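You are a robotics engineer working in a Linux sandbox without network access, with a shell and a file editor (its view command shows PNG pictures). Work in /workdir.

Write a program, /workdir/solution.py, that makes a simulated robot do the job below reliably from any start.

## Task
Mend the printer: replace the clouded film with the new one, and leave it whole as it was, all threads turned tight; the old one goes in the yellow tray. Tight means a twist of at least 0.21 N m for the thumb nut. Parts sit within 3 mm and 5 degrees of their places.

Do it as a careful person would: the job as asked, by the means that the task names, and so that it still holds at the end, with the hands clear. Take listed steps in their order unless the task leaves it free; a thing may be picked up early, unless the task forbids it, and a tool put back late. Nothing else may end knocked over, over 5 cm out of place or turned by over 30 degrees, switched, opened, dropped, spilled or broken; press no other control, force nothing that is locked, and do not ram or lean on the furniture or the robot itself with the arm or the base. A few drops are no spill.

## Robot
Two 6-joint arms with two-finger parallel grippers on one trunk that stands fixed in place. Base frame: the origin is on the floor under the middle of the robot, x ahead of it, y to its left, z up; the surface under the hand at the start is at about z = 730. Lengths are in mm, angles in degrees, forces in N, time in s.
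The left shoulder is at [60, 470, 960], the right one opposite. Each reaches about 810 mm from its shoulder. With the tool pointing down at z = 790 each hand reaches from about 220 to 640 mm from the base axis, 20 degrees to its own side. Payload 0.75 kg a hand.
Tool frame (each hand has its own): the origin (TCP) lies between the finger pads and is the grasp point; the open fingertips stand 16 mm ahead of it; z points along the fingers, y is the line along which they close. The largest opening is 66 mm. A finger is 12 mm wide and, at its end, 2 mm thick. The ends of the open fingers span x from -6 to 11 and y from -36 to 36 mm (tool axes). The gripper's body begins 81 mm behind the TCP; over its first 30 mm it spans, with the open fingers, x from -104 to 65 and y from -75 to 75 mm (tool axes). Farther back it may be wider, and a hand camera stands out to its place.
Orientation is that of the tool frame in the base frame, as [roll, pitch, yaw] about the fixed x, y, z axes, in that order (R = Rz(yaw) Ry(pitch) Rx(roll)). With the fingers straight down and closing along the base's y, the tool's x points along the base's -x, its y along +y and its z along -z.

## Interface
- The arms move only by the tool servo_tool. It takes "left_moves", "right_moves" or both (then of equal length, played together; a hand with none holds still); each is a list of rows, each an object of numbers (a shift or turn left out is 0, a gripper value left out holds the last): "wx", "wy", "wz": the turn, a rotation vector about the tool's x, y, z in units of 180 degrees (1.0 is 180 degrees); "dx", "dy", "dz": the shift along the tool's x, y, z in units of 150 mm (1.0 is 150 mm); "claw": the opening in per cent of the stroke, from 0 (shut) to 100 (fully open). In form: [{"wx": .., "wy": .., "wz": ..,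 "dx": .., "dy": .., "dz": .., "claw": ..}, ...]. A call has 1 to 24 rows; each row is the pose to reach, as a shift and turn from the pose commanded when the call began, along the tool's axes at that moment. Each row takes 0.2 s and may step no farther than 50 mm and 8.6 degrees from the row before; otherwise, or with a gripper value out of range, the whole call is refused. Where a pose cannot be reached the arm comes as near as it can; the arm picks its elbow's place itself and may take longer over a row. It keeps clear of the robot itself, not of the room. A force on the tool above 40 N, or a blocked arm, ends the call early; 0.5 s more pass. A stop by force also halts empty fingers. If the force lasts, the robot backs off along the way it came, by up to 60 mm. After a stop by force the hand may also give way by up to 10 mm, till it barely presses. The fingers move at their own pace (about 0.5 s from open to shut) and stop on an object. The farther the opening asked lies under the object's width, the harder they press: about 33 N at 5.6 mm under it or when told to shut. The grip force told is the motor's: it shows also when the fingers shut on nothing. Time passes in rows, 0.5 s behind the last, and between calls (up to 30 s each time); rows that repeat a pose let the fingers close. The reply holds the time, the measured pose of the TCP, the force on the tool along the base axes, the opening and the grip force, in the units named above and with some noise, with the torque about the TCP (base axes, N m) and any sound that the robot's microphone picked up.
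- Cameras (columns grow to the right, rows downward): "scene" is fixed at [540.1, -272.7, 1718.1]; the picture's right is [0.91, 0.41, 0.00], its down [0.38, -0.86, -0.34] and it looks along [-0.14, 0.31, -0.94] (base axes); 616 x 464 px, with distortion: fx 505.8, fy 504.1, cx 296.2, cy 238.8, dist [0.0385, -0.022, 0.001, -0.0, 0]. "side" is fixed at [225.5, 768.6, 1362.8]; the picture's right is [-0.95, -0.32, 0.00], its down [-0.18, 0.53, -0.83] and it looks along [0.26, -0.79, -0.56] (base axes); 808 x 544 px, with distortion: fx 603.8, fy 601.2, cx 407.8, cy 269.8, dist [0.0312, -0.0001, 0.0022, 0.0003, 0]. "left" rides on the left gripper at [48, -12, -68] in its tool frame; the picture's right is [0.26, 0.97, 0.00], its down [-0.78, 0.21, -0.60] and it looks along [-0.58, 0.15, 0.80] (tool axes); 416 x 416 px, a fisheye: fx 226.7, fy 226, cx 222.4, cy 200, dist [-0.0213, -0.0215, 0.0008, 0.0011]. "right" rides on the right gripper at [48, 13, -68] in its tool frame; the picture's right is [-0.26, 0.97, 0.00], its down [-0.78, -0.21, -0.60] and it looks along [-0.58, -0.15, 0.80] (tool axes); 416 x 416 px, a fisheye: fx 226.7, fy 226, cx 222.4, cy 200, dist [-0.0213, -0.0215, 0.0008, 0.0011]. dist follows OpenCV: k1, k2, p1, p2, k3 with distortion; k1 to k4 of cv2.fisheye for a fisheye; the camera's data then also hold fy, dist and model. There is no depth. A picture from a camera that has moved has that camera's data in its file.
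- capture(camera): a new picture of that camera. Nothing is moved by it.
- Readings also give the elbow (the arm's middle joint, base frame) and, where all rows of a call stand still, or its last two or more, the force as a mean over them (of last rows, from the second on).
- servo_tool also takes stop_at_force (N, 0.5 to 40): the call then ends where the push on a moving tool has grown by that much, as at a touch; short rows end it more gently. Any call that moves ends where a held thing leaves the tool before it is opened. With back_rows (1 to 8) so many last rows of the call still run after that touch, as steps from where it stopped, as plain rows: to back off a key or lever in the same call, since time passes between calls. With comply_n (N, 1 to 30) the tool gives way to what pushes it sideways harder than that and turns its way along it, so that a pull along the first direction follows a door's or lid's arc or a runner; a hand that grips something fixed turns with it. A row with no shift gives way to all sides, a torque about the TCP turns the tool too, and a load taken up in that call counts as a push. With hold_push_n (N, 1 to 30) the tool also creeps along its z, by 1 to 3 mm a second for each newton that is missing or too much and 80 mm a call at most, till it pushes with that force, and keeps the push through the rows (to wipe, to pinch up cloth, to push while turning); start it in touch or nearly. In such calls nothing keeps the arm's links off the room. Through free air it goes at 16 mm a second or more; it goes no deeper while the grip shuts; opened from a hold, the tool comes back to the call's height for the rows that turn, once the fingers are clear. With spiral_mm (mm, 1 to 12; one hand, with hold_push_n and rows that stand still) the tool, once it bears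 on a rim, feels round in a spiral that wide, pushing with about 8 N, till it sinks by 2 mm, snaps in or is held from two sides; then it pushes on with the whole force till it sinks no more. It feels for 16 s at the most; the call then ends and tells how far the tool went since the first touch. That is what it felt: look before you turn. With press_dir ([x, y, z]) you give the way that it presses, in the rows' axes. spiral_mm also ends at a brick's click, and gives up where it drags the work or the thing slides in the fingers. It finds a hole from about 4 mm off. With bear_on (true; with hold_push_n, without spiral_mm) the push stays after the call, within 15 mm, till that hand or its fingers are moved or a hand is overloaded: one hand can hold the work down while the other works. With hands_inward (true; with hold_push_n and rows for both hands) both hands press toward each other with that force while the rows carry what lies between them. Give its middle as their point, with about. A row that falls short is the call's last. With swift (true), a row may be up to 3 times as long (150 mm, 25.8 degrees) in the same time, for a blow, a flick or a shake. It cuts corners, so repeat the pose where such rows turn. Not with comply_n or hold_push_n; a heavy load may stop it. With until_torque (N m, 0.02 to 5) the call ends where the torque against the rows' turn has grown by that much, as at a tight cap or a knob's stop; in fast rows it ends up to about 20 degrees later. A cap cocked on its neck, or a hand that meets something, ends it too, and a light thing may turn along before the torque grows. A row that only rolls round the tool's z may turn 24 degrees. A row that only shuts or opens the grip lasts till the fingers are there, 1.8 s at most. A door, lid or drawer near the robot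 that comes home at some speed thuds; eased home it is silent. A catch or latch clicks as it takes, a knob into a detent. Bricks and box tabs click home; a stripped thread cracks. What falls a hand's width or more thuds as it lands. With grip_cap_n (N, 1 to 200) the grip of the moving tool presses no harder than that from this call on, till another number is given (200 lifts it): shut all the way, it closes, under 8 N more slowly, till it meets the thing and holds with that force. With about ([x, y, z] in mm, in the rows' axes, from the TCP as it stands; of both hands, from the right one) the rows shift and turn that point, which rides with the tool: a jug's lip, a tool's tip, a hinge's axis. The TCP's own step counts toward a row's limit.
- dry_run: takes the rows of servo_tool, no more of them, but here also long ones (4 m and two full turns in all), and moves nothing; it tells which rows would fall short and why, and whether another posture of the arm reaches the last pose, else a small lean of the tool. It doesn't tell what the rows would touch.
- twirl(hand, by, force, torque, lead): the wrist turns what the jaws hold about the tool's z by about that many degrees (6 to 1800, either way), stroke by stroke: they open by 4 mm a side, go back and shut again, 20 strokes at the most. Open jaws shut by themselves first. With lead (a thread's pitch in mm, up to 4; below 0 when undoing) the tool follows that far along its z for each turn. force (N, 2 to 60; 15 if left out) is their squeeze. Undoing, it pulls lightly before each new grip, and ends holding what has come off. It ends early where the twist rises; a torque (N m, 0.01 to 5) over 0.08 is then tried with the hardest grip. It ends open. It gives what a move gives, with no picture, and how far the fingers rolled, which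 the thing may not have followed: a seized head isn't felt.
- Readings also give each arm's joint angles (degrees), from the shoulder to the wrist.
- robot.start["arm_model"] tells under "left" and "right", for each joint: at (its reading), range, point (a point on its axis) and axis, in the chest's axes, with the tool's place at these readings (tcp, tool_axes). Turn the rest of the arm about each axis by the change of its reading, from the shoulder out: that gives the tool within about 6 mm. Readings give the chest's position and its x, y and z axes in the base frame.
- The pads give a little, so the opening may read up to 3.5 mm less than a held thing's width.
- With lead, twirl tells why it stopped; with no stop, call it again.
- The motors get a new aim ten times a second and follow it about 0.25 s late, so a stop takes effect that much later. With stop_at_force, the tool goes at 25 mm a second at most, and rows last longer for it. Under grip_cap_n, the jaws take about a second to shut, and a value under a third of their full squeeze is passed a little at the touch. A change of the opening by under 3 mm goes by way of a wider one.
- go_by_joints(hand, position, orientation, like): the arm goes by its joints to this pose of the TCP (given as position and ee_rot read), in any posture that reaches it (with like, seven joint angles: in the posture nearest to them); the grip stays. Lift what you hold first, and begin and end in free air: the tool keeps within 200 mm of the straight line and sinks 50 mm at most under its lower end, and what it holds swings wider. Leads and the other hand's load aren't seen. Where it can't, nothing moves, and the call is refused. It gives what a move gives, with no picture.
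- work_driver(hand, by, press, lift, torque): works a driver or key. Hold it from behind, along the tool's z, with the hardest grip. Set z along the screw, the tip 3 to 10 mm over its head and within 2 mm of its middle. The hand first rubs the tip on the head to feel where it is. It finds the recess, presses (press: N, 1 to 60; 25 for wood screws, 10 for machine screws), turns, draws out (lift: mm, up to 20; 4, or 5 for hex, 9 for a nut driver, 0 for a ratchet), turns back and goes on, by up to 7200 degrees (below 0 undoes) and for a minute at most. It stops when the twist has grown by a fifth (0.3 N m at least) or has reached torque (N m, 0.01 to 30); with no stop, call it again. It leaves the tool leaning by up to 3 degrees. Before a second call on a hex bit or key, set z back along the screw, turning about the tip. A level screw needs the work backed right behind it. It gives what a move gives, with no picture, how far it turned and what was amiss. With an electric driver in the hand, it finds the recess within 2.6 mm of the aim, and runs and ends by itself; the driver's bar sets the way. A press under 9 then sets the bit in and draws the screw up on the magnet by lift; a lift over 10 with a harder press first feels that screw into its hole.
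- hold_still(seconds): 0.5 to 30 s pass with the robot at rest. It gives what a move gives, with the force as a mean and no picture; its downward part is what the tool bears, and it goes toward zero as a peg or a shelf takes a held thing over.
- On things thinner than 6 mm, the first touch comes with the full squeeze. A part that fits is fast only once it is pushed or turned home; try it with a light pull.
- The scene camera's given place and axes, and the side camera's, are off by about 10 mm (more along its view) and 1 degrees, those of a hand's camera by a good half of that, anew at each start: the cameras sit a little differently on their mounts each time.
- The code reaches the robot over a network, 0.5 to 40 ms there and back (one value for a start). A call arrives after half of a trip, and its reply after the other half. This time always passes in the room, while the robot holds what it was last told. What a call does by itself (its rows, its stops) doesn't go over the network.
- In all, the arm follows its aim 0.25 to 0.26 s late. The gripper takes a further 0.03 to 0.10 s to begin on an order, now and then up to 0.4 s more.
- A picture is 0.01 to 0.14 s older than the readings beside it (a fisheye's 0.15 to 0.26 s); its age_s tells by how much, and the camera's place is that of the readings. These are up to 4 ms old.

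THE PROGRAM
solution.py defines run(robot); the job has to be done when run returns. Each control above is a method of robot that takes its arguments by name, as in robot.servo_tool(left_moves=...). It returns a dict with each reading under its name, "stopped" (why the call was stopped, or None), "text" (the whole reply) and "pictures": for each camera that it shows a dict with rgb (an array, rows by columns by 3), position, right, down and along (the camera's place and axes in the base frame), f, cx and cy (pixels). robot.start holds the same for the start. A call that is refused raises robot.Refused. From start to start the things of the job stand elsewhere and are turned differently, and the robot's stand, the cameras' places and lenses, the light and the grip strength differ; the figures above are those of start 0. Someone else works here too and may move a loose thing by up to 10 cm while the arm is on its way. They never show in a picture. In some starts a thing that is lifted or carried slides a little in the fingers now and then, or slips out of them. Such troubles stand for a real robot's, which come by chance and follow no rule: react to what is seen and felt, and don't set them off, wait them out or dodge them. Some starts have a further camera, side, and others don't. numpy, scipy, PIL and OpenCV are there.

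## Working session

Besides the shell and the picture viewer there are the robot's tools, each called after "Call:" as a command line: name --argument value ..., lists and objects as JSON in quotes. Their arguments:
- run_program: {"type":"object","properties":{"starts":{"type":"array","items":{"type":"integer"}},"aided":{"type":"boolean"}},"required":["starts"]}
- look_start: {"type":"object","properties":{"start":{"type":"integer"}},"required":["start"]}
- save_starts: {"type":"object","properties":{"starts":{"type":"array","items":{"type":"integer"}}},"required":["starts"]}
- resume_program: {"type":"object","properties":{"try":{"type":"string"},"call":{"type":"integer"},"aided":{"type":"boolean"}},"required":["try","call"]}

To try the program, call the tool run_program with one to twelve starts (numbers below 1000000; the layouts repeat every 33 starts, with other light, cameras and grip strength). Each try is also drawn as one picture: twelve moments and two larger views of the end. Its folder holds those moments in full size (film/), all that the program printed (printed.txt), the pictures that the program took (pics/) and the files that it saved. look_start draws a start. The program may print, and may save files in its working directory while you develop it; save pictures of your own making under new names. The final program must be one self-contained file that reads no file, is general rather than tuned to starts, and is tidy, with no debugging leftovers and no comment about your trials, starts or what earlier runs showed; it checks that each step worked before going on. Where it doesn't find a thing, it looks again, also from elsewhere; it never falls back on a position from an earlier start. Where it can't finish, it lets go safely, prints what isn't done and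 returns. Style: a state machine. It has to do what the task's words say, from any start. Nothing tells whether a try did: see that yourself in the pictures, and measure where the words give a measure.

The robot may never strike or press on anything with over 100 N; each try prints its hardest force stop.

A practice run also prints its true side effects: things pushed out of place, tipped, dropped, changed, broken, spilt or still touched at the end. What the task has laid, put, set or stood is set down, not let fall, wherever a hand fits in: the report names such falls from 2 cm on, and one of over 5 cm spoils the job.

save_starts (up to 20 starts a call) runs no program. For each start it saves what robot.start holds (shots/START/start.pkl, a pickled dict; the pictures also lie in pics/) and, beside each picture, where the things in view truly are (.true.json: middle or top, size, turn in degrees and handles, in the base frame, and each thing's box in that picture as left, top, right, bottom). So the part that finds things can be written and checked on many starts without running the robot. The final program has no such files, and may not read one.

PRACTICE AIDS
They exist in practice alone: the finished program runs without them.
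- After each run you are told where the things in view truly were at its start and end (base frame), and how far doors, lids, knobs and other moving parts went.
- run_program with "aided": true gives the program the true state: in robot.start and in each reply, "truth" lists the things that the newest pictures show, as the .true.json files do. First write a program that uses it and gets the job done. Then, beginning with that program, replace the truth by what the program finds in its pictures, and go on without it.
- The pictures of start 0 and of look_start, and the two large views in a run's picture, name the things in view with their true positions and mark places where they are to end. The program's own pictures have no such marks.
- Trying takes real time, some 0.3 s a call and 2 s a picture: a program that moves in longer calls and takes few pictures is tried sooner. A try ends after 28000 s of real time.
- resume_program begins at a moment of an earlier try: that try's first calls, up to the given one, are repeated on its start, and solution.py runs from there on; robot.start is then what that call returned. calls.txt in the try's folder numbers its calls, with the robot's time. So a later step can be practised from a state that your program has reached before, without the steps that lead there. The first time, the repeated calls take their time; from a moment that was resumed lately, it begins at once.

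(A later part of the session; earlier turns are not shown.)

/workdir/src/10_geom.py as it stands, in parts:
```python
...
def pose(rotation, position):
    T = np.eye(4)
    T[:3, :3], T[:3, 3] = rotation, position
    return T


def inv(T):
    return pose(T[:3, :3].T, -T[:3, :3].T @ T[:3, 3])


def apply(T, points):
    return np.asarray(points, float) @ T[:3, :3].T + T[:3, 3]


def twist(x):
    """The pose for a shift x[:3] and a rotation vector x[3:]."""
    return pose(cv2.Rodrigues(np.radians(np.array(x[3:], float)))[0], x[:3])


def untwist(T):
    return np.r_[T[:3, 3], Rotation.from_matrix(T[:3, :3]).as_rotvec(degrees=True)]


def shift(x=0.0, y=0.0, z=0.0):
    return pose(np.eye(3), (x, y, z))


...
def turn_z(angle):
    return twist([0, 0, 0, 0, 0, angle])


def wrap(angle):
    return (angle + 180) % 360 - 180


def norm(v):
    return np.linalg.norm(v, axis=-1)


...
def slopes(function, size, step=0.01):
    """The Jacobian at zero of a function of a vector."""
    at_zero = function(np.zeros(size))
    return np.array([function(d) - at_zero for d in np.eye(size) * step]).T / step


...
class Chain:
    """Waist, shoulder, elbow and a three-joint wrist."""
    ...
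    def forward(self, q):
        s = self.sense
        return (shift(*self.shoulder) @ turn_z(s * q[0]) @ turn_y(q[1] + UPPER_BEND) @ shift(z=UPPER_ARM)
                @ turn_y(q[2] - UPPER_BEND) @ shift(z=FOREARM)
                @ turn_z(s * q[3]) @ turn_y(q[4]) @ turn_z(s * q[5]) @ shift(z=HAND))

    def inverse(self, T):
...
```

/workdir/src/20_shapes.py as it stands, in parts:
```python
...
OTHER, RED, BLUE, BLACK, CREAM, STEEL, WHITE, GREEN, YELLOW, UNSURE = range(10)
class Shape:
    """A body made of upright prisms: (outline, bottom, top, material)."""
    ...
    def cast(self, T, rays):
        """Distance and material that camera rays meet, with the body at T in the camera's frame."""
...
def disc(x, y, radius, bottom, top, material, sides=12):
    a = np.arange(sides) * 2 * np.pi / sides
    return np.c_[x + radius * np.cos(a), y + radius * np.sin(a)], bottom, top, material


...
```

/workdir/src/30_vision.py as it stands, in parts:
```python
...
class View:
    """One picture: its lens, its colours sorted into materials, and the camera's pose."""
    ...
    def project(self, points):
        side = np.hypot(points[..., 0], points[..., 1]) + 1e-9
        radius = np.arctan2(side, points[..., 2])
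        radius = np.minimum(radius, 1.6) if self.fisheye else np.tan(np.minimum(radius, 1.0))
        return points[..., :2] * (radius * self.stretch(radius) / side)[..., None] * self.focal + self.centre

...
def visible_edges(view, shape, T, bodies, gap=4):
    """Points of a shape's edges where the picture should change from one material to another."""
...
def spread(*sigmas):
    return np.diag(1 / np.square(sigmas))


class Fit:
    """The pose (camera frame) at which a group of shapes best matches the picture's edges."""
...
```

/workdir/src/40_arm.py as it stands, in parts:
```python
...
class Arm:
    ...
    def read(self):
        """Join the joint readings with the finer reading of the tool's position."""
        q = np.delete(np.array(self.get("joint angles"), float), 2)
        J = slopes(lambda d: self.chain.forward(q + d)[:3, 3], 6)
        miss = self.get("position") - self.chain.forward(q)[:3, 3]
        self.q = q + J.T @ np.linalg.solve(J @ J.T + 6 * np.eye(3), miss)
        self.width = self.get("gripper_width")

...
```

View /workdir/tmp/m.png

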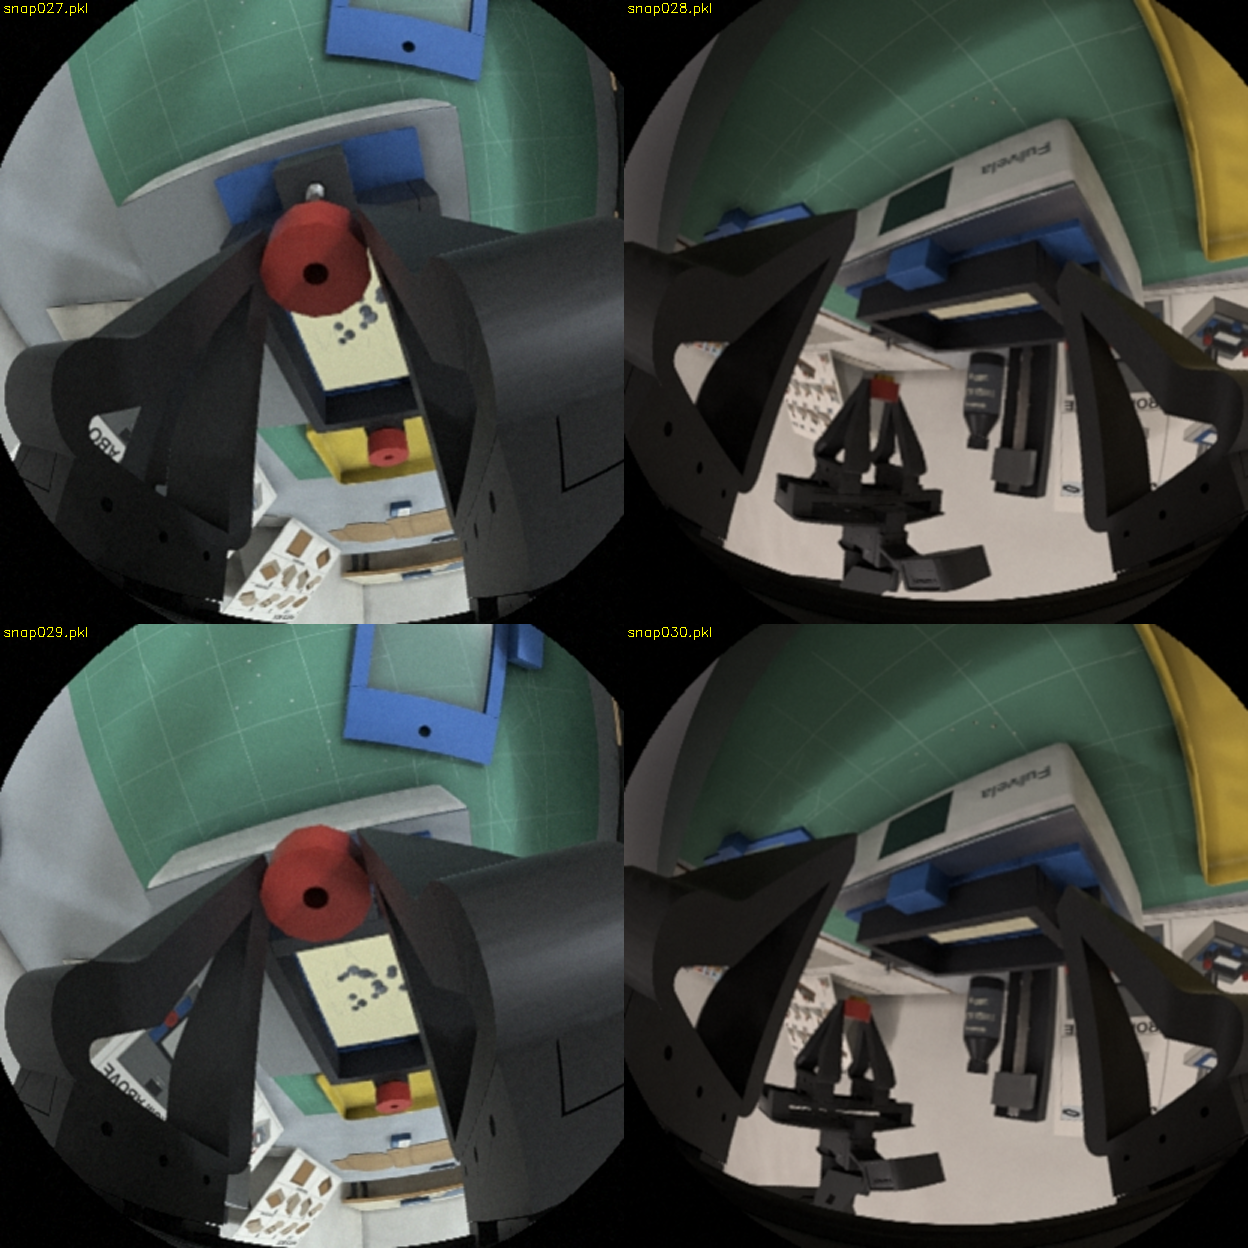

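```bash
cd /workdir && export OMP_NUM_THREADS=1 OPENBLAS_NUM_THREADS=1 && cat > dev/lead.py <<'EOF'
import pickle,sys
exec(open('src/10_geom.py').read())
for st in (5,15,19):
  log=pickle.load(open(f'runs/005_start{st}/log.pkl','rb'));S=pickle.load(open(f'shots/{st}/start.pkl','rb'))
  for h in ('right','left'):
    m=S['arm_model'][h];ch=Chain(np.add(S['chest position'],m['point'][1]),np.sign(m['axis'][0][2]))
    L=[];TAU=[];Q=[];tags=[]
    for name,tag,cmd,r in log:
        if not tag.startswith(h): continue
        q=np.delete(np.array(r[h+'_joint angles']),2)
        J=slopes(lambda d: ch.forward(q+d)[:3,3],6);q=q+J.T@np.linalg.solve(J@J.T+6*np.eye(3),r[h+'_position']-ch.forward(q)[:3,3])
        T=ch.forward(q)
        W=slopes(lambda d: Rotation.from_matrix(ch.forward(q+d)[:3,:3]@T[:3,:3].T).as_rotvec(degrees=True),6)
        tau=np.degrees(J.T)/1000@r[h+'_contact_force']+W.T@r[h+'_torque']
        l=wrap(ch.inverse(cmd[h])-q)
        if np.abs(l).max()<3: L.append(l);TAU.append(tau);Q.append(q);tags.append(tag[len(h):])
    L=np.array(L);TAU=np.array(TAU);Q=np.array(Q);tags=np.array(tags)
    print(st,h)
    for sel,nm in ((tags=='sweep','sweep'),(tags=='','all')):
      for j in range(6):
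        A=np.c_[L[sel,j],np.ones(sel.sum())];c=np.linalg.lstsq(A,TAU[sel,j],rcond=None)[0]
        print('  ',nm,j,'K Nm/deg %.3f  zero-lead %.2f resid Nm %.3f (deg %.3f) tau range'%(c[0],-c[1]/c[0],(A@c-TAU[sel,j]).std(),(A@c-TAU[sel,j]).std()/abs(c[0])),np.percentile(TAU[sel,j],[5,25,75,95]),'lead',np.percentile(L[sel,j],[5,95]))
EOF
python3 dev/lead.py
```

```text
5 right
   sweep 0 K Nm/deg -0.628  zero-lead -0.03 resid Nm 0.285 (deg 0.455) tau range [-0.39 -0.13  0.24  0.5 ] lead [-0.25  0.1 ]
   sweep 1 K Nm/deg 0.139  zero-lead -1.88 resid Nm 2.063 (deg 14.885) tau range [-2.57 -1.93  2.32  2.7 ] lead [-1.32  0.58]
   sweep 2 K Nm/deg -8.316  zero-lead 0.13 resid Nm 1.502 (deg 0.181) tau range [-4.73 -2.83  4.23  5.72] lead [-0.49  0.65]
   sweep 3 K Nm/deg -0.150  zero-lead -0.01 resid Nm 0.120 (deg 0.798) tau range [-0.25 -0.12  0.04  0.14] lead [0.2  0.42]
   sweep 4 K Nm/deg 8.070  zero-lead -0.15 resid Nm 1.138 (deg 0.141) tau range [-3.39 -1.27  2.35  3.67] lead [-0.42  0.27]
   sweep 5 K Nm/deg -0.129  zero-lead 0.06 resid Nm 0.027 (deg 0.206) tau range [-0.06 -0.03  0.02  0.04] lead [-0.13  0.37]
   all 0 K Nm/deg -2.315  zero-lead 0.07 resid Nm 0.523 (deg 0.226) tau range [-0.44 -0.17  0.72  1.69] lead [-0.45  0.17]
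   all 1 K Nm/deg -0.409  zero-lead 1.51 resid Nm 1.369 (deg 3.348) tau range [-1.88  0.17  1.44  3.26] lead [-1.66  0.7 ]
   all 2 K Nm/deg -3.030  zero-lead -0.21 resid Nm 3.257 (deg 1.075) tau range [-4.71 -3.01  2.91  5.47] lead [-0.71  0.56]
   all 3 K Nm/deg -0.038  zero-lead -2.20 resid Nm 0.222 (deg 5.813) tau range [-0.5  -0.19  0.06  0.24] lead [-0.32  0.32]
   all 4 K Nm/deg 1.563  zero-lead 0.06 resid Nm 2.366 (deg 1.514) tau range [-3.35 -2.02  1.96  3.66] lead [-0.65  0.27]
   all 5 K Nm/deg -0.076  zero-lead 0.09 resid Nm 0.032 (deg 0.422) tau range [-0.05 -0.01  0.05  0.06] lead [-0.43  0.36]
5 left
   sweep 0 K Nm/deg -1.584  zero-lead -0.05 resid Nm 0.268 (deg 0.169) tau range [-0.63 -0.19  0.25  0.45] lead [-0.17  0.16]
   sweep 1 K Nm/deg -0.650  zero-lead 0.43 resid Nm 1.862 (deg 2.866) tau range [-2.5  -1.45  2.05  2.62] lead [-1.    0.75]
   sweep 2 K Nm/deg -8.711  zero-lead 0.05 resid Nm 1.175 (deg 0.135) tau range [-4.26 -2.66  4.25  5.09] lead [-0.58  0.51]
   sweep 3 K Nm/deg -0.237  zero-lead 0.12 resid Nm 0.137 (deg 0.578) tau range [-0.27 -0.11  0.06  0.17] lead [0.19 0.31]
   sweep 4 K Nm/deg 5.757  zero-lead 0.06 resid Nm 1.058 (deg 0.184) tau range [-2.6  -0.92  1.91  2.82] lead [-0.22  0.47]
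   sweep 5 K Nm/deg -0.163  zero-lead -0.07 resid Nm 0.028 (deg 0.171) tau range [-0.06 -0.03  0.03  0.06] lead [-0.24  0.21]
   all 0 K Nm/deg 0.497  zero-lead -0.20 resid Nm 0.487 (deg 0.978) tau range [-0.58 -0.19  0.33  1.  ] lead [-0.22  0.45]
   all 1 K Nm/deg -0.464  zero-lead 0.66 resid Nm 1.196 (deg 2.579) tau range [-1.76  0.08  0.95  2.45] lead [-1.6   0.61]
   all 2 K Nm/deg -6.866  zero-lead 0.09 resid Nm 2.590 (deg 0.377) tau range [-4.52 -3.95  1.81  5.22] lead [-0.49  0.72]
   all 3 K Nm/deg 0.175  zero-lead 0.57 resid Nm 0.216 (deg 1.230) tau range [-0.62 -0.22  0.02  0.07] lead [-0.8   0.31]
   all 4 K Nm/deg 1.104  zero-lead 0.17 resid Nm 2.128 (deg 1.928) tau range [-3.19 -2.23  1.59  3.1 ] lead [-0.72  0.33]
   all 5 K Nm/deg -0.028  zero-lead 0.10 resid Nm 0.051 (deg 1.810) tau range [-0.08 -0.03  0.03  0.08] lead [-0.36  0.78]
15 right
   sweep 0 K Nm/deg -1.432  zero-lead -0.00 resid Nm 0.270 (deg 0.189) tau range [-0.45 -0.18  0.26  0.41] lead [-0.18  0.16]
   sweep 1 K Nm/deg -0.299  zero-lead 0.96 resid Nm 1.967 (deg 6.581) tau range [-2.68 -1.63  2.41  2.75] lead [-1.18  0.49]
   sweep 2 K Nm/deg -9.427  zero-lead 0.22 resid Nm 1.780 (deg 0.189) tau range [-4.86 -2.95  4.52  5.67] lead [-0.37  0.67]
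   sweep 3 K Nm/deg -0.274  zero-lead 0.24 resid Nm 0.133 (deg 0.485) tau range [-0.27 -0.12  0.07  0.15] lead [0.29 0.41]
   sweep 4 K Nm/deg 6.787  zero-lead -0.25 resid Nm 1.194 (deg 0.176) tau range [-2.94 -1.39  2.09  2.98] lead [-0.55  0.12]
   sweep 5 K Nm/deg -0.171  zero-lead -0.08 resid Nm 0.020 (deg 0.118) tau range [-0.05 -0.03  0.02  0.04] lead [-0.23  0.17]
   all 0 K Nm/deg -1.715  zero-lead 0.06 resid Nm 0.626 (deg 0.365) tau range [-0.46 -0.19  0.76  1.83] lead [-0.54  0.26]
   all 1 K Nm/deg -0.356  zero-lead 1.02 resid Nm 1.305 (deg 3.671) tau range [-2.03 -0.07  1.26  2.39] lead [-1.61  0.8 ]
   all 2 K Nm/deg -7.492  zero-lead -0.05 resid Nm 2.186 (deg 0.292) tau range [-5.08 -3.8   2.42  5.49] lead [-0.62  0.59]
   all 3 K Nm/deg -0.702  zero-lead 0.16 resid Nm 0.228 (deg 0.325) tau range [-0.53 -0.28  0.06  0.25] lead [0.05 0.52]
   all 4 K Nm/deg 2.611  zero-lead -0.03 resid Nm 2.229 (deg 0.854) tau range [-3.42 -2.36  1.95  3.48] lead [-0.58  0.2 ]
   all 5 K Nm/deg -0.065  zero-lead -0.25 resid Nm 0.045 (deg 0.685) tau range [-0.07 -0.04  0.03  0.09] lead [-0.76  0.34]
15 left
   sweep 0 K Nm/deg -2.045  zero-lead -0.03 resid Nm 0.248 (deg 0.121) tau range [-0.52 -0.18  0.35  0.64] lead [-0.21  0.16]
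   sweep 1 K Nm/deg 0.196  zero-lead -1.90 resid Nm 2.476 (deg 12.659) tau range [-3.23 -2.15  2.63  3.36] lead [-1.13  0.46]
   sweep 2 K Nm/deg -8.741  zero-lead 0.37 resid Nm 1.775 (deg 0.203) tau range [-4.93 -3.25  5.21  6.34] lead [-0.38  0.89]
   sweep 3 K Nm/deg 0.723  zero-lead 0.18 resid Nm 0.144 (deg 0.200) tau range [-0.25 -0.14  0.08  0.25] lead [0.09 0.21]
   sweep 4 K Nm/deg 7.925  zero-lead -0.37 resid Nm 1.468 (deg 0.185) tau range [-3.08 -1.22  2.99  3.88] lead [-0.6   0.16]
   sweep 5 K Nm/deg -0.147  zero-lead -0.13 resid Nm 0.030 (deg 0.204) tau range [-0.07 -0.04  0.01  0.04] lead [-0.24  0.17]
   all 0 K Nm/deg -0.151  zero-lead 1.39 resid Nm 0.423 (deg 2.799) tau range [-0.46 -0.06  0.44  1.04] lead [-0.22  0.18]
   all 1 K Nm/deg 0.044  zero-lead -14.55 resid Nm 1.587 (deg 36.161) tau range [-2.31 -0.18  1.33  3.04] lead [-1.73  0.71]
   all 2 K Nm/deg -8.110  zero-lead 0.09 resid Nm 2.548 (deg 0.314) tau range [-5.43 -4.35  3.73  6.71] lead [-0.65  0.71]
   all 3 K Nm/deg 0.326  zero-lead 0.17 resid Nm 0.272 (deg 0.835) tau range [-0.67 -0.12  0.11  0.28] lead [-0.48  0.2 ]
   all 4 K Nm/deg 5.059  zero-lead -0.15 resid Nm 2.320 (deg 0.459) tau range [-3.58 -2.56  2.58  4.39] lead [-0.53  0.34]
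   all 5 K Nm/deg -0.029  zero-lead 0.01 resid Nm 0.051 (deg 1.718) tau range [-0.08 -0.04  0.05  0.07] lead [-0.42  0.36]
19 right
   sweep 0 K Nm/deg -1.319  zero-lead -0.09 resid Nm 0.267 (deg 0.202) tau range [-0.56 -0.15  0.31  0.57] lead [-0.31  0.11]
   sweep 1 K Nm/deg -0.073  zero-lead 5.35 resid Nm 2.206 (deg 30.244) tau range [-2.86 -1.83  2.65  3.05] lead [-1.23  0.41]
   sweep 2 K Nm/deg -8.679  zero-lead 0.23 resid Nm 1.344 (deg 0.155) tau range [-5.13 -3.24  5.08  6.03] lead [-0.45  0.78]
   sweep 3 K Nm/deg 2.186  zero-lead 0.40 resid Nm 0.133 (deg 0.061) tau range [-0.25 -0.09  0.1   0.22] lead [0.38 0.42]
   sweep 4 K Nm/deg 8.810  zero-lead -0.28 resid Nm 1.174 (deg 0.133) tau range [-3.17 -1.42  2.46  3.39] lead [-0.53  0.06]
   sweep 5 K Nm/deg -0.165  zero-lead -0.17 resid Nm 0.020 (deg 0.121) tau range [-0.05 -0.02  0.02  0.04] lead [-0.36  0.07]
   all 0 K Nm/deg -1.732  zero-lead 0.09 resid Nm 0.530 (deg 0.306) tau range [-0.66 -0.06  0.46  1.52] lead [-0.29  0.21]
   all 1 K Nm/deg 0.103  zero-lead -5.29 resid Nm 1.467 (deg 14.289) tau range [-1.42 -0.43  1.12  3.39] lead [-1.58  0.57]
   all 2 K Nm/deg -6.143  zero-lead -0.05 resid Nm 2.851 (deg 0.464) tau range [-5.12 -4.31  2.69  6.47] lead [-0.72  0.74]
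   all 3 K Nm/deg 0.075  zero-lead 1.18 resid Nm 0.254 (deg 3.365) tau range [-0.51 -0.28  0.1   0.23] lead [-0.28  0.43]
   all 4 K Nm/deg 1.787  zero-lead 0.14 resid Nm 2.307 (deg 1.291) tau range [-3.42 -2.28  0.97  3.87] lead [-0.41  0.37]
   all 5 K Nm/deg -0.040  zero-lead -0.01 resid Nm 0.046 (deg 1.146) tau range [-0.07 -0.02  0.04  0.07] lead [-0.43  0.23]
19 left
   sweep 0 K Nm/deg -1.564  zero-lead -0.06 resid Nm 0.276 (deg 0.177) tau range [-0.41 -0.17  0.36  0.59] lead [-0.28  0.09]
   sweep 1 K Nm/deg 0.563  zero-lead -0.89 resid Nm 2.240 (deg 3.977) tau range [-3.18 -1.73  2.55  3.13] lead [-1.28  0.34]
   sweep 2 K Nm/deg -9.267  zero-lead 0.46 resid Nm 2.212 (deg 0.239) tau range [-5.29 -3.05  5.12  6.44] lead [-0.22  0.96]
   sweep 3 K Nm/deg 0.449  zero-lead 0.30 resid Nm 0.140 (deg 0.311) tau range [-0.22 -0.1   0.12  0.22] lead [0.29 0.32]
   sweep 4 K Nm/deg 9.241  zero-lead -0.47 resid Nm 2.128 (deg 0.230) tau range [-3.47 -1.61  2.97  4.15] lead [-0.65 -0.16]
   sweep 5 K Nm/deg -0.143  zero-lead -0.23 resid Nm 0.023 (deg 0.162) tau range [-0.05 -0.02  0.02  0.04] lead [-0.38  0.03]
   all 0 K Nm/deg 0.676  zero-lead -0.40 resid Nm 0.586 (deg 0.868) tau range [-0.5  -0.12  0.66  1.32] lead [-0.25  0.35]
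   all 1 K Nm/deg -0.291  zero-lead 1.32 resid Nm 1.561 (deg 5.359) tau range [-1.89 -0.24  0.92  3.6 ] lead [-1.78  0.59]
   all 2 K Nm/deg -9.198  zero-lead 0.05 resid Nm 2.773 (deg 0.302) tau range [-5.6  -4.7   2.6   6.57] lead [-0.51  0.61]
   all 3 K Nm/deg 0.407  zero-lead 0.19 resid Nm 0.223 (deg 0.547) tau range [-0.61 -0.22  0.02  0.25] lead [-0.6   0.39]
   all 4 K Nm/deg -1.312  zero-lead -0.47 resid Nm 2.666 (deg 2.032) tau range [-4.1  -2.76  1.49  4.2 ] lead [-0.52  0.26]
   all 5 K Nm/deg -0.012  zero-lead 0.70 resid Nm 0.044 (deg 3.682) tau range [-0.06 -0.02  0.04  0.08] lead [-0.33  0.49]
```

```bash
cd /workdir && export OMP_NUM_THREADS=1 OPENBLAS_NUM_THREADS=1 && cat > dev/lead.py <<'EOF'
import pickle,sys
exec(open('src/10_geom.py').read())
U=np.array([150,150,150,180,180,180.])
def rp(r,h): return pose(Rotation.from_euler('xyz',r[h+'_ee_rot'],degrees=True).as_matrix(),r[h+'_position'])
def data(st,h,hyp):
    log=pickle.load(open(f'runs/005_start{st}/log.pkl','rb'));S=pickle.load(open(f'shots/{st}/start.pkl','rb'))
    m=S['arm_model'][h];ch=Chain(np.add(S['chest position'],m['point'][1]),np.sign(m['axis'][0][2]))
    L=[];TAU=[];Q=[];tags=[];TW=[]
    mine=rp(S,h);real=mine.copy();last=S
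    for name,tag,cmd,r in log:
        x=untwist(inv(mine)@cmd[h]);mine=cmd[h]
        if hyp=='meas':
            M=real[:3,:3].T@rp(last,h)[:3,:3];x=np.r_[M@x[:3],M@x[3:]]
        elif hyp!='exact': x=np.round(x/U,hyp)*U
        real=real@twist(x);last=r
        if not tag.startswith(h): continue
        q=np.delete(np.array(r[h+'_joint angles']),2)
        J=slopes(lambda d: ch.forward(q+d)[:3,3],6);q=q+J.T@np.linalg.solve(J@J.T+6*np.eye(3),r[h+'_position']-ch.forward(q)[:3,3])
        T=ch.forward(q)
        W=slopes(lambda d: Rotation.from_matrix(ch.forward(q+d)[:3,:3]@T[:3,:3].T).as_rotvec(degrees=True),6)
        l=wrap(ch.inverse(real)-q)
        if np.abs(l).max()<5: L.append(l);TAU.append(np.degrees(J.T)/1000@r[h+'_contact_force']);TW.append(W.T@r[h+'_torque']);Q.append(q);tags.append(tag[len(h):])
    return map(np.array,(L,TAU,TW,Q,tags))
if __name__=='__main__':
  for st in (5,15,19):
   for h in ('right','left'):
    for hyp in ('exact','meas',3):
        L,TAU,TW,Q,tags=data(st,h,hyp);sel=tags==''
        print(st,h,hyp,'std',L[sel].std(0),'sweep mean',L[tags=='sweep'].mean(0))
  L,TAU,TW,Q,tags=data(5,'right','exact')
  for i in range(0,50): print(tags[i],L[i],TAU[i],TW[i][3:],Q[i]-Q[i-1])
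EOF
python3 dev/lead.py
```

```text
5 right exact std [0.2  0.86 0.42 0.2  0.3  0.28] sweep mean [-0.11 -0.18  0.05  0.31 -0.09  0.1 ]
5 right meas std [0.26 0.87 0.98 0.76 1.34 0.61] sweep mean [-0.3  -0.6  -0.78  1.37  1.48  0.61]
5 right 3 std [0.2  0.85 0.4  0.21 0.28 0.29] sweep mean [-0.09 -0.15  0.08  0.29 -0.09 -0.16]
5 left exact std [0.19 0.8  0.34 0.37 0.31 0.35] sweep mean [-0.05 -0.12 -0.03  0.26  0.12 -0.09]
5 left meas std [0.3  0.82 0.9  0.93 1.12 0.66] sweep mean [-0.28 -0.92 -0.52  1.14  1.49  1.09]
5 left 3 std [0.2  0.79 0.36 0.38 0.31 0.41] sweep mean [-0.06 -0.08 -0.09  0.23  0.1  -0.29]
15 right exact std [0.24 0.87 0.41 0.19 0.26 0.36] sweep mean [-0.02 -0.3   0.13  0.35 -0.19 -0.05]
15 right meas std [0.23 0.89 1.03 0.7  1.31 0.71] sweep mean [-0.23 -0.77 -0.21  1.01  0.67  0.94]
15 right 3 std [0.26 0.87 0.43 0.24 0.32 0.37] sweep mean [ 0.02 -0.29  0.14  0.4  -0.18 -0.32]
15 left exact std [0.14 0.85 0.42 0.2  0.28 0.25] sweep mean [-0.06 -0.25  0.25  0.15 -0.27 -0.06]
15 left meas std [0.26 0.86 1.21 0.83 1.33 0.62] sweep mean [-0.58 -0.75 -0.35  1.23  0.73  0.93]
15 left 3 std [0.14 0.85 0.42 0.19 0.28 0.28] sweep mean [-0.04 -0.27  0.28  0.19 -0.28 -0.33]
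19 right exact std [0.15 0.79 0.47 0.26 0.24 0.21] sweep mean [-0.13 -0.38  0.16  0.4  -0.24 -0.15]
19 right meas std [0.25 0.82 0.87 0.87 1.2  0.73] sweep mean [-0.49 -0.92 -0.37  1.43  0.75 -0.36]
19 right 3 std [0.17 0.78 0.45 0.26 0.24 0.26] sweep mean [-0.09 -0.38  0.1   0.48 -0.2  -0.42]
19 left exact std [0.19 0.85 0.33 0.3  0.27 0.26] sweep mean [-0.12 -0.39  0.36  0.3  -0.39 -0.23]
19 left meas std [0.22 0.96 0.8  0.54 0.93 0.37] sweep mean [-0.09 -1.36  0.81  0.3   0.02  1.24]
19 left 3 std [0.2  0.84 0.33 0.3  0.26 0.31] sweep mean [-0.13 -0.37  0.31  0.27 -0.4  -0.44]
 [-0.53 -0.29 -0.24 -0.07 -0.66 -0.43] [ 2.11  0.4  -3.26 -0.68 -2.21  0.  ] [0.15 0.32 0.05] [ 27.51 -16.26   7.52 -61.38 -24.26  52.4 ]
 [-0.52 -0.24 -0.3  -0.05 -0.63 -0.43] [ 1.73  0.15 -3.18 -0.73 -1.96  0.  ] [0.14 0.3  0.06] [-0.01 -0.05  0.06 -0.02 -0.03  0.  ]
 [-0.28  0.08 -0.64 -0.05  0.13 -0.43] [ 2.54  0.96 -2.81 -0.42 -2.37  0.  ] [0.06 0.35 0.03] [-0.24 -0.32  0.34  0.   -0.76  0.  ]
 [-0.21  0.12 -0.69 -0.05  0.15 -0.33] [ 1.07  0.85 -2.08 -0.5  -1.55  0.  ] [ 0.14 -0.15  0.05] [-0.07 -0.04  0.06 -0.01 -0.01 -0.1 ]
 [-0.15  0.15 -0.7  -0.36  0.15 -0.23] [ 0.71  1.52 -0.17  0.07 -0.88  0.  ] [-0.12 -0.06 -0.04] [-0.06 -0.03  0.    0.31  0.   -0.1 ]
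 [-0.26  0.2  -0.72  0.03  0.06 -0.33] [ 0.41  1.13 -1.32 -0.4  -1.13  0.  ] [ 0.14 -0.34  0.04] [ 0.11 -0.05  0.02 -0.39  0.09  0.1 ]
 [-0.25  0.22 -0.69 -0.26  0.06 -0.33] [ 0.63  1.09 -0.39 -0.02 -0.79  0.  ] [-0.07 -0.02 -0.04] [-0.01 -0.02 -0.02  0.29  0.    0.  ]
 [ 0.02  0.63 -0.39  0.21 -0.04  0.09] [0.27 0.82 4.41 0.12 3.12 0.  ] [-0.11  0.15 -0.04] [  8.26  48.11 -47.28  60.59  32.41 -16.5 ]
 [ 0.22  0.71 -0.75  0.21  0.3   0.3 ] [-0.53  3.18  6.57 -0.19  4.82  0.  ] [-0.07 -0.35 -0.01] [  1.91  17.24 -22.83   0.     5.54   1.9 ]
 [ 0.11  0.69 -0.06  0.18  0.04  0.15] [-0.36 -2.93 -1.93 -0.13 -0.31  0.  ] [-0.05  0.33 -0.05] [  1.56   3.81   9.79   0.02 -14.02   1.6 ]
 [ 0.06 -1.54 -0.37  0.36  0.25 -0.2 ] [ 1.15  1.35 -3.01 -0.11 -3.05  0.  ] [ 0.15 -0.1   0.06] [ 11.38  -0.42  10.96 -27.11 -13.13  22.9 ]
 [-0.08 -1.54 -0.59  0.2   0.28 -0.09] [ 0.89  3.86  1.87  0.35 -0.31  0.  ] [-0.1  -0.32  0.  ] [-13.34  -7.31  -0.5   27.08  12.91 -54.8 ]
 [-0.25 -1.74  0.67  0.1  -0.47 -0.45] [-0.1  -0.71 -5.33 -0.04 -3.88  0.  ] [0.08 0.33 0.07] [ -8.59  -4.62   4.95   0.11  -0.63 -38.4 ]
 [-0.34 -1.53  0.38  0.11 -0.28 -0.36] [ 0.22 -0.1  -5.11  0.08 -3.84  0.  ] [0.15 0.35 0.06] [ -4.92  -3.44   5.6   -0.01  -2.28 -35.1 ]
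 [ 0.05 -1.54  0.94 -0.08 -0.99  0.2 ] [-0.51 -0.12 -4.58  0.45 -2.81  0.  ] [-0.1   0.32 -0.06] [-10.21  -5.98  22.3   22.7  -26.01 -24.7 ]
 [ 0.09  0.75 -0.45 -0.08  0.15  0.24] [-0.25  1.81  5.38 -0.11  3.28  0.  ] [-0.08 -0.32 -0.03] [  9.77   2.19 -24.96 -22.52  30.6   94.1 ]
 [ 0.1   0.47 -0.1  -0.1  -0.29  0.39] [-0.34  2.2   6.04 -0.13  4.12  0.  ] [ 0.1  -0.35  0.01] [  5.65  14.78 -13.11   0.02  -1.3   25.5 ]
 [-0.01  0.41  0.01 -0.1  -0.3   0.19] [0.05 1.83 5.43 0.02 3.78 0.  ] [ 0.05 -0.3  -0.01] [ 0.12  0.06 -0.11  0.01  0.01 50.2 ]
 [-0.05  0.37  0.04 -0.08 -0.24 -0.01] [ 0.03 -1.17  0.    0.01  0.56  0.  ] [-0.11  0.36  0.01] [ 0.03  0.04 -0.03 -0.02 -0.06 50.2 ]
 [-0.08  0.28  0.12  0.11  0.03 -0.01] [-0.17  1.03  3.27 -0.06  2.31  0.  ] [-0.06 -0.36 -0.01] [  0.03   0.1   -0.08  -0.19  -0.27 -50.  ]
 [-0.06  0.27 -0.    0.12 -0.09 -0.31] [ 0.32 -0.37  0.85  0.12  0.91  0.  ] [-0.05 -0.09  0.03] [ -0.01   0.01   0.12  -0.01   0.12 -49.7 ]
 [-0.04  0.48  0.28 -0.11 -0.13  0.29] [-0.2  -3.26 -2.84 -0.07 -0.89  0.  ] [0.03 0.33 0.01] [-0.03  1.32  1.92  0.23 -3.69 44.4 ]
 [ 0.07 -1.77 -0.17 -0.11  0.11 -0.21] [-0.01  4.15  1.95 -0.   -0.43  0.  ] [ 0.07 -0.33  0.03] [ -0.11  -1.55 -17.01  -0.    21.02 -44.5 ]
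 [ 0.01 -0.83 -0.27 -0.2  -0.01  0.12] [ 0.4  -0.44 -4.97  0.2  -3.28  0.  ] [-0.07  0.35  0.  ] [ -9.41 -23.67  43.98   0.1  -21.03  -9.8 ]
 [ 0.01 -1.01  0.39 -0.1  -0.19 -0.18] [-0.41  0.77 -2.57 -0.2  -2.06  0.  ] [ 0.14 -0.27  0.08] [  7.5   -5.36  15.35  -0.1  -10.31 -22.2 ]
 [ 0.17  0.59 -0.22  0.25 -0.31  0.12] [ 0.08  0.29  4.27 -0.46  2.66  0.  ] [-0.02  0.1  -0.02] [  3.24  13.06 -17.23  20.08 -15.29  21.4 ]
 [ 0.13 -1.3   0.03 -0.02  0.08  0.05] [-0.17  1.83 -1.55 -0.11 -1.36 -0.  ] [ 0.06 -0.23  0.06] [  8.45  -1.29   5.81 -31.98 -11.29  24.6 ]
 [-0.31  0.59 -0.21  0.51  0.1  -0.13] [0.14 0.9  4.2  0.07 3.21 0.  ] [-0.1  -0.24  0.01] [ -2.63  16.85 -34.01  11.29  42.11  -7.3 ]
sweep [-0.25  0.58 -0.2   0.39  0.1  -0.13] [0.25 1.25 4.14 0.11 2.98 0.  ] [-0.09 -0.18 -0.01] [-0.06  0.   -0.01  0.12 -0.01  0.  ]
sweep [-0.25  0.44 -0.33  0.4   0.18 -0.13] [-0.49  2.2   4.98 -0.17  3.26  0.  ] [-0.08 -0.35  0.04] [-0.    0.   -0.2  -0.    0.39  0.  ]
sweep [-0.24  0.26 -0.46  0.4   0.27 -0.13] [0.12 2.7  5.26 0.06 3.26 0.  ] [-0.1  -0.31 -0.04] [-0.    0.03 -0.2  -0.    0.39  0.  ]
sweep [-0.24  0.13 -0.45  0.4   0.21 -0.03] [0.51 1.98 3.63 0.21 2.2  0.  ] [-0.1  -0.37  0.02] [-0.01 -0.   -0.36 -0.    0.54 -0.1 ]
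sweep [-0.22  0.   -0.49  0.4   0.21 -0.03] [0.2  3.01 4.74 0.09 2.67 0.  ] [-0.09 -0.32  0.02] [-0.01  0.   -0.32 -0.01  0.49  0.  ]
sweep [-0.2  -0.13 -0.45  0.41  0.2  -0.03] [0.26 2.79 4.64 0.11 2.7  0.  ] [-0.1  -0.35  0.01] [-0.02  0.   -0.4  -0.01  0.5   0.  ]
sweep [-0.2   0.   -0.1   0.41 -0.09 -0.03] [-0.01 -1.1  -1.4  -0.01 -0.68  0.  ] [-0.08  0.33  0.01] [-0.01 -0.    0.01 -0.   -0.19  0.  ]
sweep [-0.21  0.15  0.25  0.41 -0.29 -0.03] [-0.25 -1.88 -2.54 -0.1  -1.3   0.  ] [-0.08  0.35 -0.  ] [ 0.01 -0.02  0.    0.   -0.29  0.  ]
sweep [-0.2   0.28  0.03  0.41 -0.14 -0.03] [-0.09 -2.02 -2.47 -0.04 -1.17  0.  ] [-0.09  0.31 -0.  ] [-0.01  0.01  0.57 -0.   -0.63  0.  ]
sweep [-0.2   0.38  0.15  0.41 -0.17 -0.03] [-0.04 -2.99 -3.06 -0.02 -1.21  0.  ] [-0.06  0.33 -0.02] [-0.    0.04  0.22 -0.   -0.45  0.  ]
sweep [-0.2   0.49  0.4   0.41 -0.2  -0.03] [-0.06 -3.03 -2.38 -0.03 -0.59  0.  ] [-0.1   0.32 -0.04] [ 0.01  0.03  0.07  0.   -0.44  0.  ]
sweep [-0.21  0.55  0.52  0.41 -0.28 -0.03] [-0.35 -2.41 -1.99 -0.14 -0.56  0.  ] [-0.11  0.34 -0.  ] [ 0.01  0.09  0.21  0.   -0.39  0.  ]
sweep [-0.19  0.69  0.32  0.42 -0.24 -0.03] [ 0.79 -2.9  -2.34  0.29 -0.63  0.  ] [-0.06  0.33 -0.  ] [-0.02  0.01  0.5  -0.01 -0.5   0.  ]
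sweep [-0.19  0.61  0.45  0.41 -0.27 -0.03] [-0.02 -2.87 -2.35 -0.02 -0.65  0.  ] [-0.06  0.34 -0.01] [ 0.01  0.24  0.18  0.   -0.44  0.  ]
sweep [-0.21  0.53  0.63  0.41 -0.37 -0.03] [-0.22 -3.28 -2.53 -0.09 -0.61  0.  ] [-0.08  0.35 -0.01] [ 0.01  0.25  0.11  0.   -0.36  0.  ]
sweep [-0.19  0.68  0.17  0.42 -0.17 -0.03] [-0.06 -1.86 -0.6  -0.03  0.38  0.  ] [-0.03  0.11 -0.01] [-0.01  0.02  0.75 -0.01 -0.65  0.  ]
sweep [-0.2   0.37 -0.08  0.41  0.15 -0.03] [-0.15  1.74  4.56 -0.04  3.08  0.  ] [-0.01 -0.37  0.05] [ 0.    0.14 -0.04  0.    0.13  0.  ]
sweep [-0.21  0.22 -0.27  0.41  0.21 -0.03] [0.23 2.6  5.52 0.1  3.5  0.  ] [-0.05 -0.34  0.02] [ 0.01 -0.02 -0.1   0.01  0.41  0.  ]
sweep [-0.17  0.06 -0.54  0.42  0.3  -0.03] [0.3  2.64 4.28 0.13 2.41 0.  ] [-0.04 -0.34  0.03] [-0.04 -0.   -0.04 -0.01  0.37  0.  ]
sweep [-0.19 -0.1  -0.23  0.42  0.11 -0.03] [-0.02  2.23  4.    0.01  2.38  0.  ] [-0.05 -0.25  0.02] [ 0.02  0.01 -0.62  0.01  0.66  0.  ]
sweep [-0.19 -0.27 -0.42  0.42  0.21 -0.03] [-0.06  2.42  4.44 -0.01  2.67  0.  ] [-0.07 -0.34  0.02] [-0.    0.02 -0.13 -0.    0.36  0.  ]
sweep [-0.19 -0.26 -0.39  0.42  0.23 -0.03] [-0.05  2.88  4.3  -0.    2.32  0.  ] [-0.07 -0.33 -0.02] [ 0.   -0.01 -0.03  0.   -0.02  0.  ]
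```

```bash
cd /workdir && tail -2 runs/005_start5/calls.txt && cat > dev/crop.py <<'EOF'
import sys,pickle,cv2,numpy as np
# crop.py out size  file,x,y,r ...
out,size=sys.argv[1],int(sys.argv[2]);ims=[]
for a in sys.argv[3:]:
    f,x,y,r=a.split(',');x,y,r=int(x),int(y),int(r)
    im=pickle.load(open(f,'rb'))['pic']['rgb'][...,::-1].copy() if f.endswith('pkl') else cv2.imread(f)
    im=cv2.copyMakeBorder(im,r,r,r,r,0)[y:y+2*r,x:x+2*r]
    im=(255*(im/255.)**0.7).astype(np.uint8)
    ims.append(cv2.resize(im,(size,size),interpolation=cv2.INTER_CUBIC))
n=min(len(ims),max(1,1300//size))
while len(ims)%n: ims.append(ims[0]*0)
cv2.imwrite(out,np.vstack([np.hstack(ims[i:i+n]) for i in range(0,len(ims),n)]))
EOF
R=runs/007_start5; python3 dev/crop.py tmp/m.png 420 $R/snap027.pkl,210,125,35 $R/snap028.pkl,173,258,20 $R/snap029.pkl,283,72,30
```

```text
243 271.5 s servo_tool
244 271.5 s dry_run
```

View /workdir/tmp/m.png

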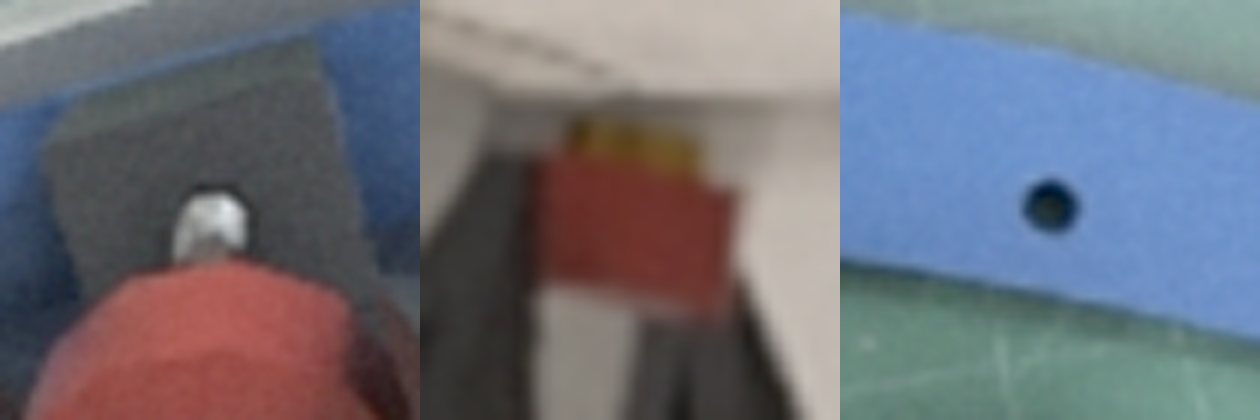

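```bash
cd /workdir && export OMP_NUM_THREADS=1 OPENBLAS_NUM_THREADS=1 && cat > dev/off.py <<'EOF'
import glob
for f in sorted(glob.glob('/workdir/src/*.py')): exec(compile(open(f).read(),f,'exec'))
def load(f):
    d=pickle.load(open(f,'rb'));v=View(d['pic']);v.pose=d['pose'];v.free=cv2.distanceTransform(d['free'].astype(np.uint8),cv2.DIST_L2,3);v.d=d;v.n=0;return v
def draw(v,bodies,S=3,crop=None,alledges=False):
    im=cv2.resize((255*(np.clip(v.image,0,255)/255)**0.75).astype(np.uint8)[...,::-1],None,fx=S,fy=S,interpolation=cv2.INTER_CUBIC)
    cs,_=cv2.findContours(cv2.resize((v.free>0).astype(np.uint8),None,fx=S,fy=S,interpolation=0),cv2.RETR_LIST,cv2.CHAIN_APPROX_NONE);cv2.drawContours(im,cs,-1,(120,60,120),1)
    for sh,T in bodies:
        if alledges:
            p=(apply(T,sh.edges)[:,:1]*np.linspace(0,1,40)[:,None]+apply(T,sh.edges)[:,1:]*np.linspace(1,0,40)[:,None]).reshape(-1,3)
            d=cast(bodies,p/norm(p)[:,None])[0];px=v.project(p[d>norm(p)-0.5])
        else: px=visible_edges(v,sh,T,bodies)[1]
        for x,y in px: cv2.circle(im,(int((x+.5)*S),int((y+.5)*S)),1,(0,255,255),-1)
    if crop: x,y,r=[int(c*S) for c in crop];im=cv2.copyMakeBorder(im,r,r,r,r,0)[y:y+2*r,x:x+2*r]
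    return im
def sheet(ims,cols,out='/workdir/tmp/m.png'):
    ims=list(ims);H=max(i.shape[0] for i in ims);W=max(i.shape[1] for i in ims)
    ims=[cv2.copyMakeBorder(i,0,H-i.shape[0],0,W-i.shape[1],0) for i in ims]
    while len(ims)%cols: ims.append(ims[0]*0)
    cv2.imwrite(out,np.vstack([np.hstack(ims[i:i+cols]) for i in range(0,len(ims),cols)]))
EOF
cat > tmp/t.py <<'EOF'
exec(open('/workdir/dev/off.py').read())
NUT = Shape(disc(0, 0, 14, 5, 20, RED), disc(0, 0, 9, 0, 5, UNSURE), disc(0,0,3.2,19,20.02,BLACK))
ims=[]
for n in (13,14,17,20,23,25,26,27,29):
    v=load(f'runs/007_start5/snap{n:03d}.pkl');P=v.d['printer']
    t=[t for t in v.d['truth'] if t['name']=='thumb nut'][-1]
    tool=v.pose@inv(v.d['mount'])
    g=inv(v.pose)@P@shift(*(np.array(t['centre'])-(383,25,800)))@turn_z(t['yaw']+90)
    f=Fit(v,[(NUT,shift())],g,spread(3,3,3,2,2,10))
    print(n,round(f.quality,2),f.count,untwist(inv(g)@f.pose),'in printer',(inv(P)@v.pose@f.pose)[:3,3],'in tool',(v.d['mount']@f.pose)[:3,3],'sd',np.sqrt(np.diag(np.linalg.inv(f.information+1e-6*np.eye(6)))))
    ims.append(draw(v,[(NUT,f.pose)],4,(210,170,52)))
sheet(ims,3)
EOF
python3 tmp/t.py
```

```text
13 1.0 82 [-0.03  0.35  0.77  0.35  0.28  0.32] in printer [ -0.03 -85.65  32.77] in tool [ 2.87  0.32 21.82] sd [0.23 0.26 0.27 0.99 0.83 1.63]
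14 1.0 52 [-0.04  0.44  1.2   0.68 -0.17 -0.19] in printer [  0.04 -86.44  33.2 ] in tool [ 3.   -0.06 20.62] sd [0.35 0.26 0.35 1.03 1.21 2.07]
17 0.95 57 [ 0.17 -0.56  0.83 -0.46  0.05  0.71] in printer [  0.09 -86.58  34.83] in tool [ 2.56  0.04 22.6 ] sd [0.3  0.25 0.35 1.04 1.05 2.17]
20 1.0 58 [-0.16  0.36  0.31  0.62 -0.16  0.37] in printer [  0.05 -86.39  36.31] in tool [-0.58  0.   24.65] sd [0.3  0.28 0.36 1.09 1.11 2.23]
23 1.0 57 [ 0.51 -0.38  0.66 -0.33 -0.39  0.33] in printer [  0.34 -86.54  37.66] in tool [-0.79 -0.19 22.92] sd [0.31 0.29 0.34 1.07 1.19 2.  ]
25 1.0 57 [ 0.19 -0.39  0.44 -0.6  -0.13  0.56] in printer [  0.05 -86.43  38.44] in tool [-1.36 -0.19 23.19] sd [0.31 0.3  0.35 1.09 1.16 2.12]
26 1.0 57 [-0.18  0.78  0.7   0.38 -0.23  0.43] in printer [ -0.08 -81.79  43.7 ] in tool [-1.19 -0.14 22.1 ] sd [0.3  0.29 0.34 1.09 1.13 2.05]
27 1.0 57 [-0.3   0.51  1.13  0.39 -0.72  0.12] in printer [ -0.88 -81.58  66.13] in tool [-1.29 -0.06 22.11] sd [0.32 0.29 0.35 1.07 1.17 2.17]
29 1.0 57 [ 0.21  0.51  1.19 -0.25 -0.55 -0.4 ] in printer [  -0.36 -121.42   64.19] in tool [-1.43 -0.14 21.75] sd [0.3  0.28 0.34 1.05 1.11 2.03]
```

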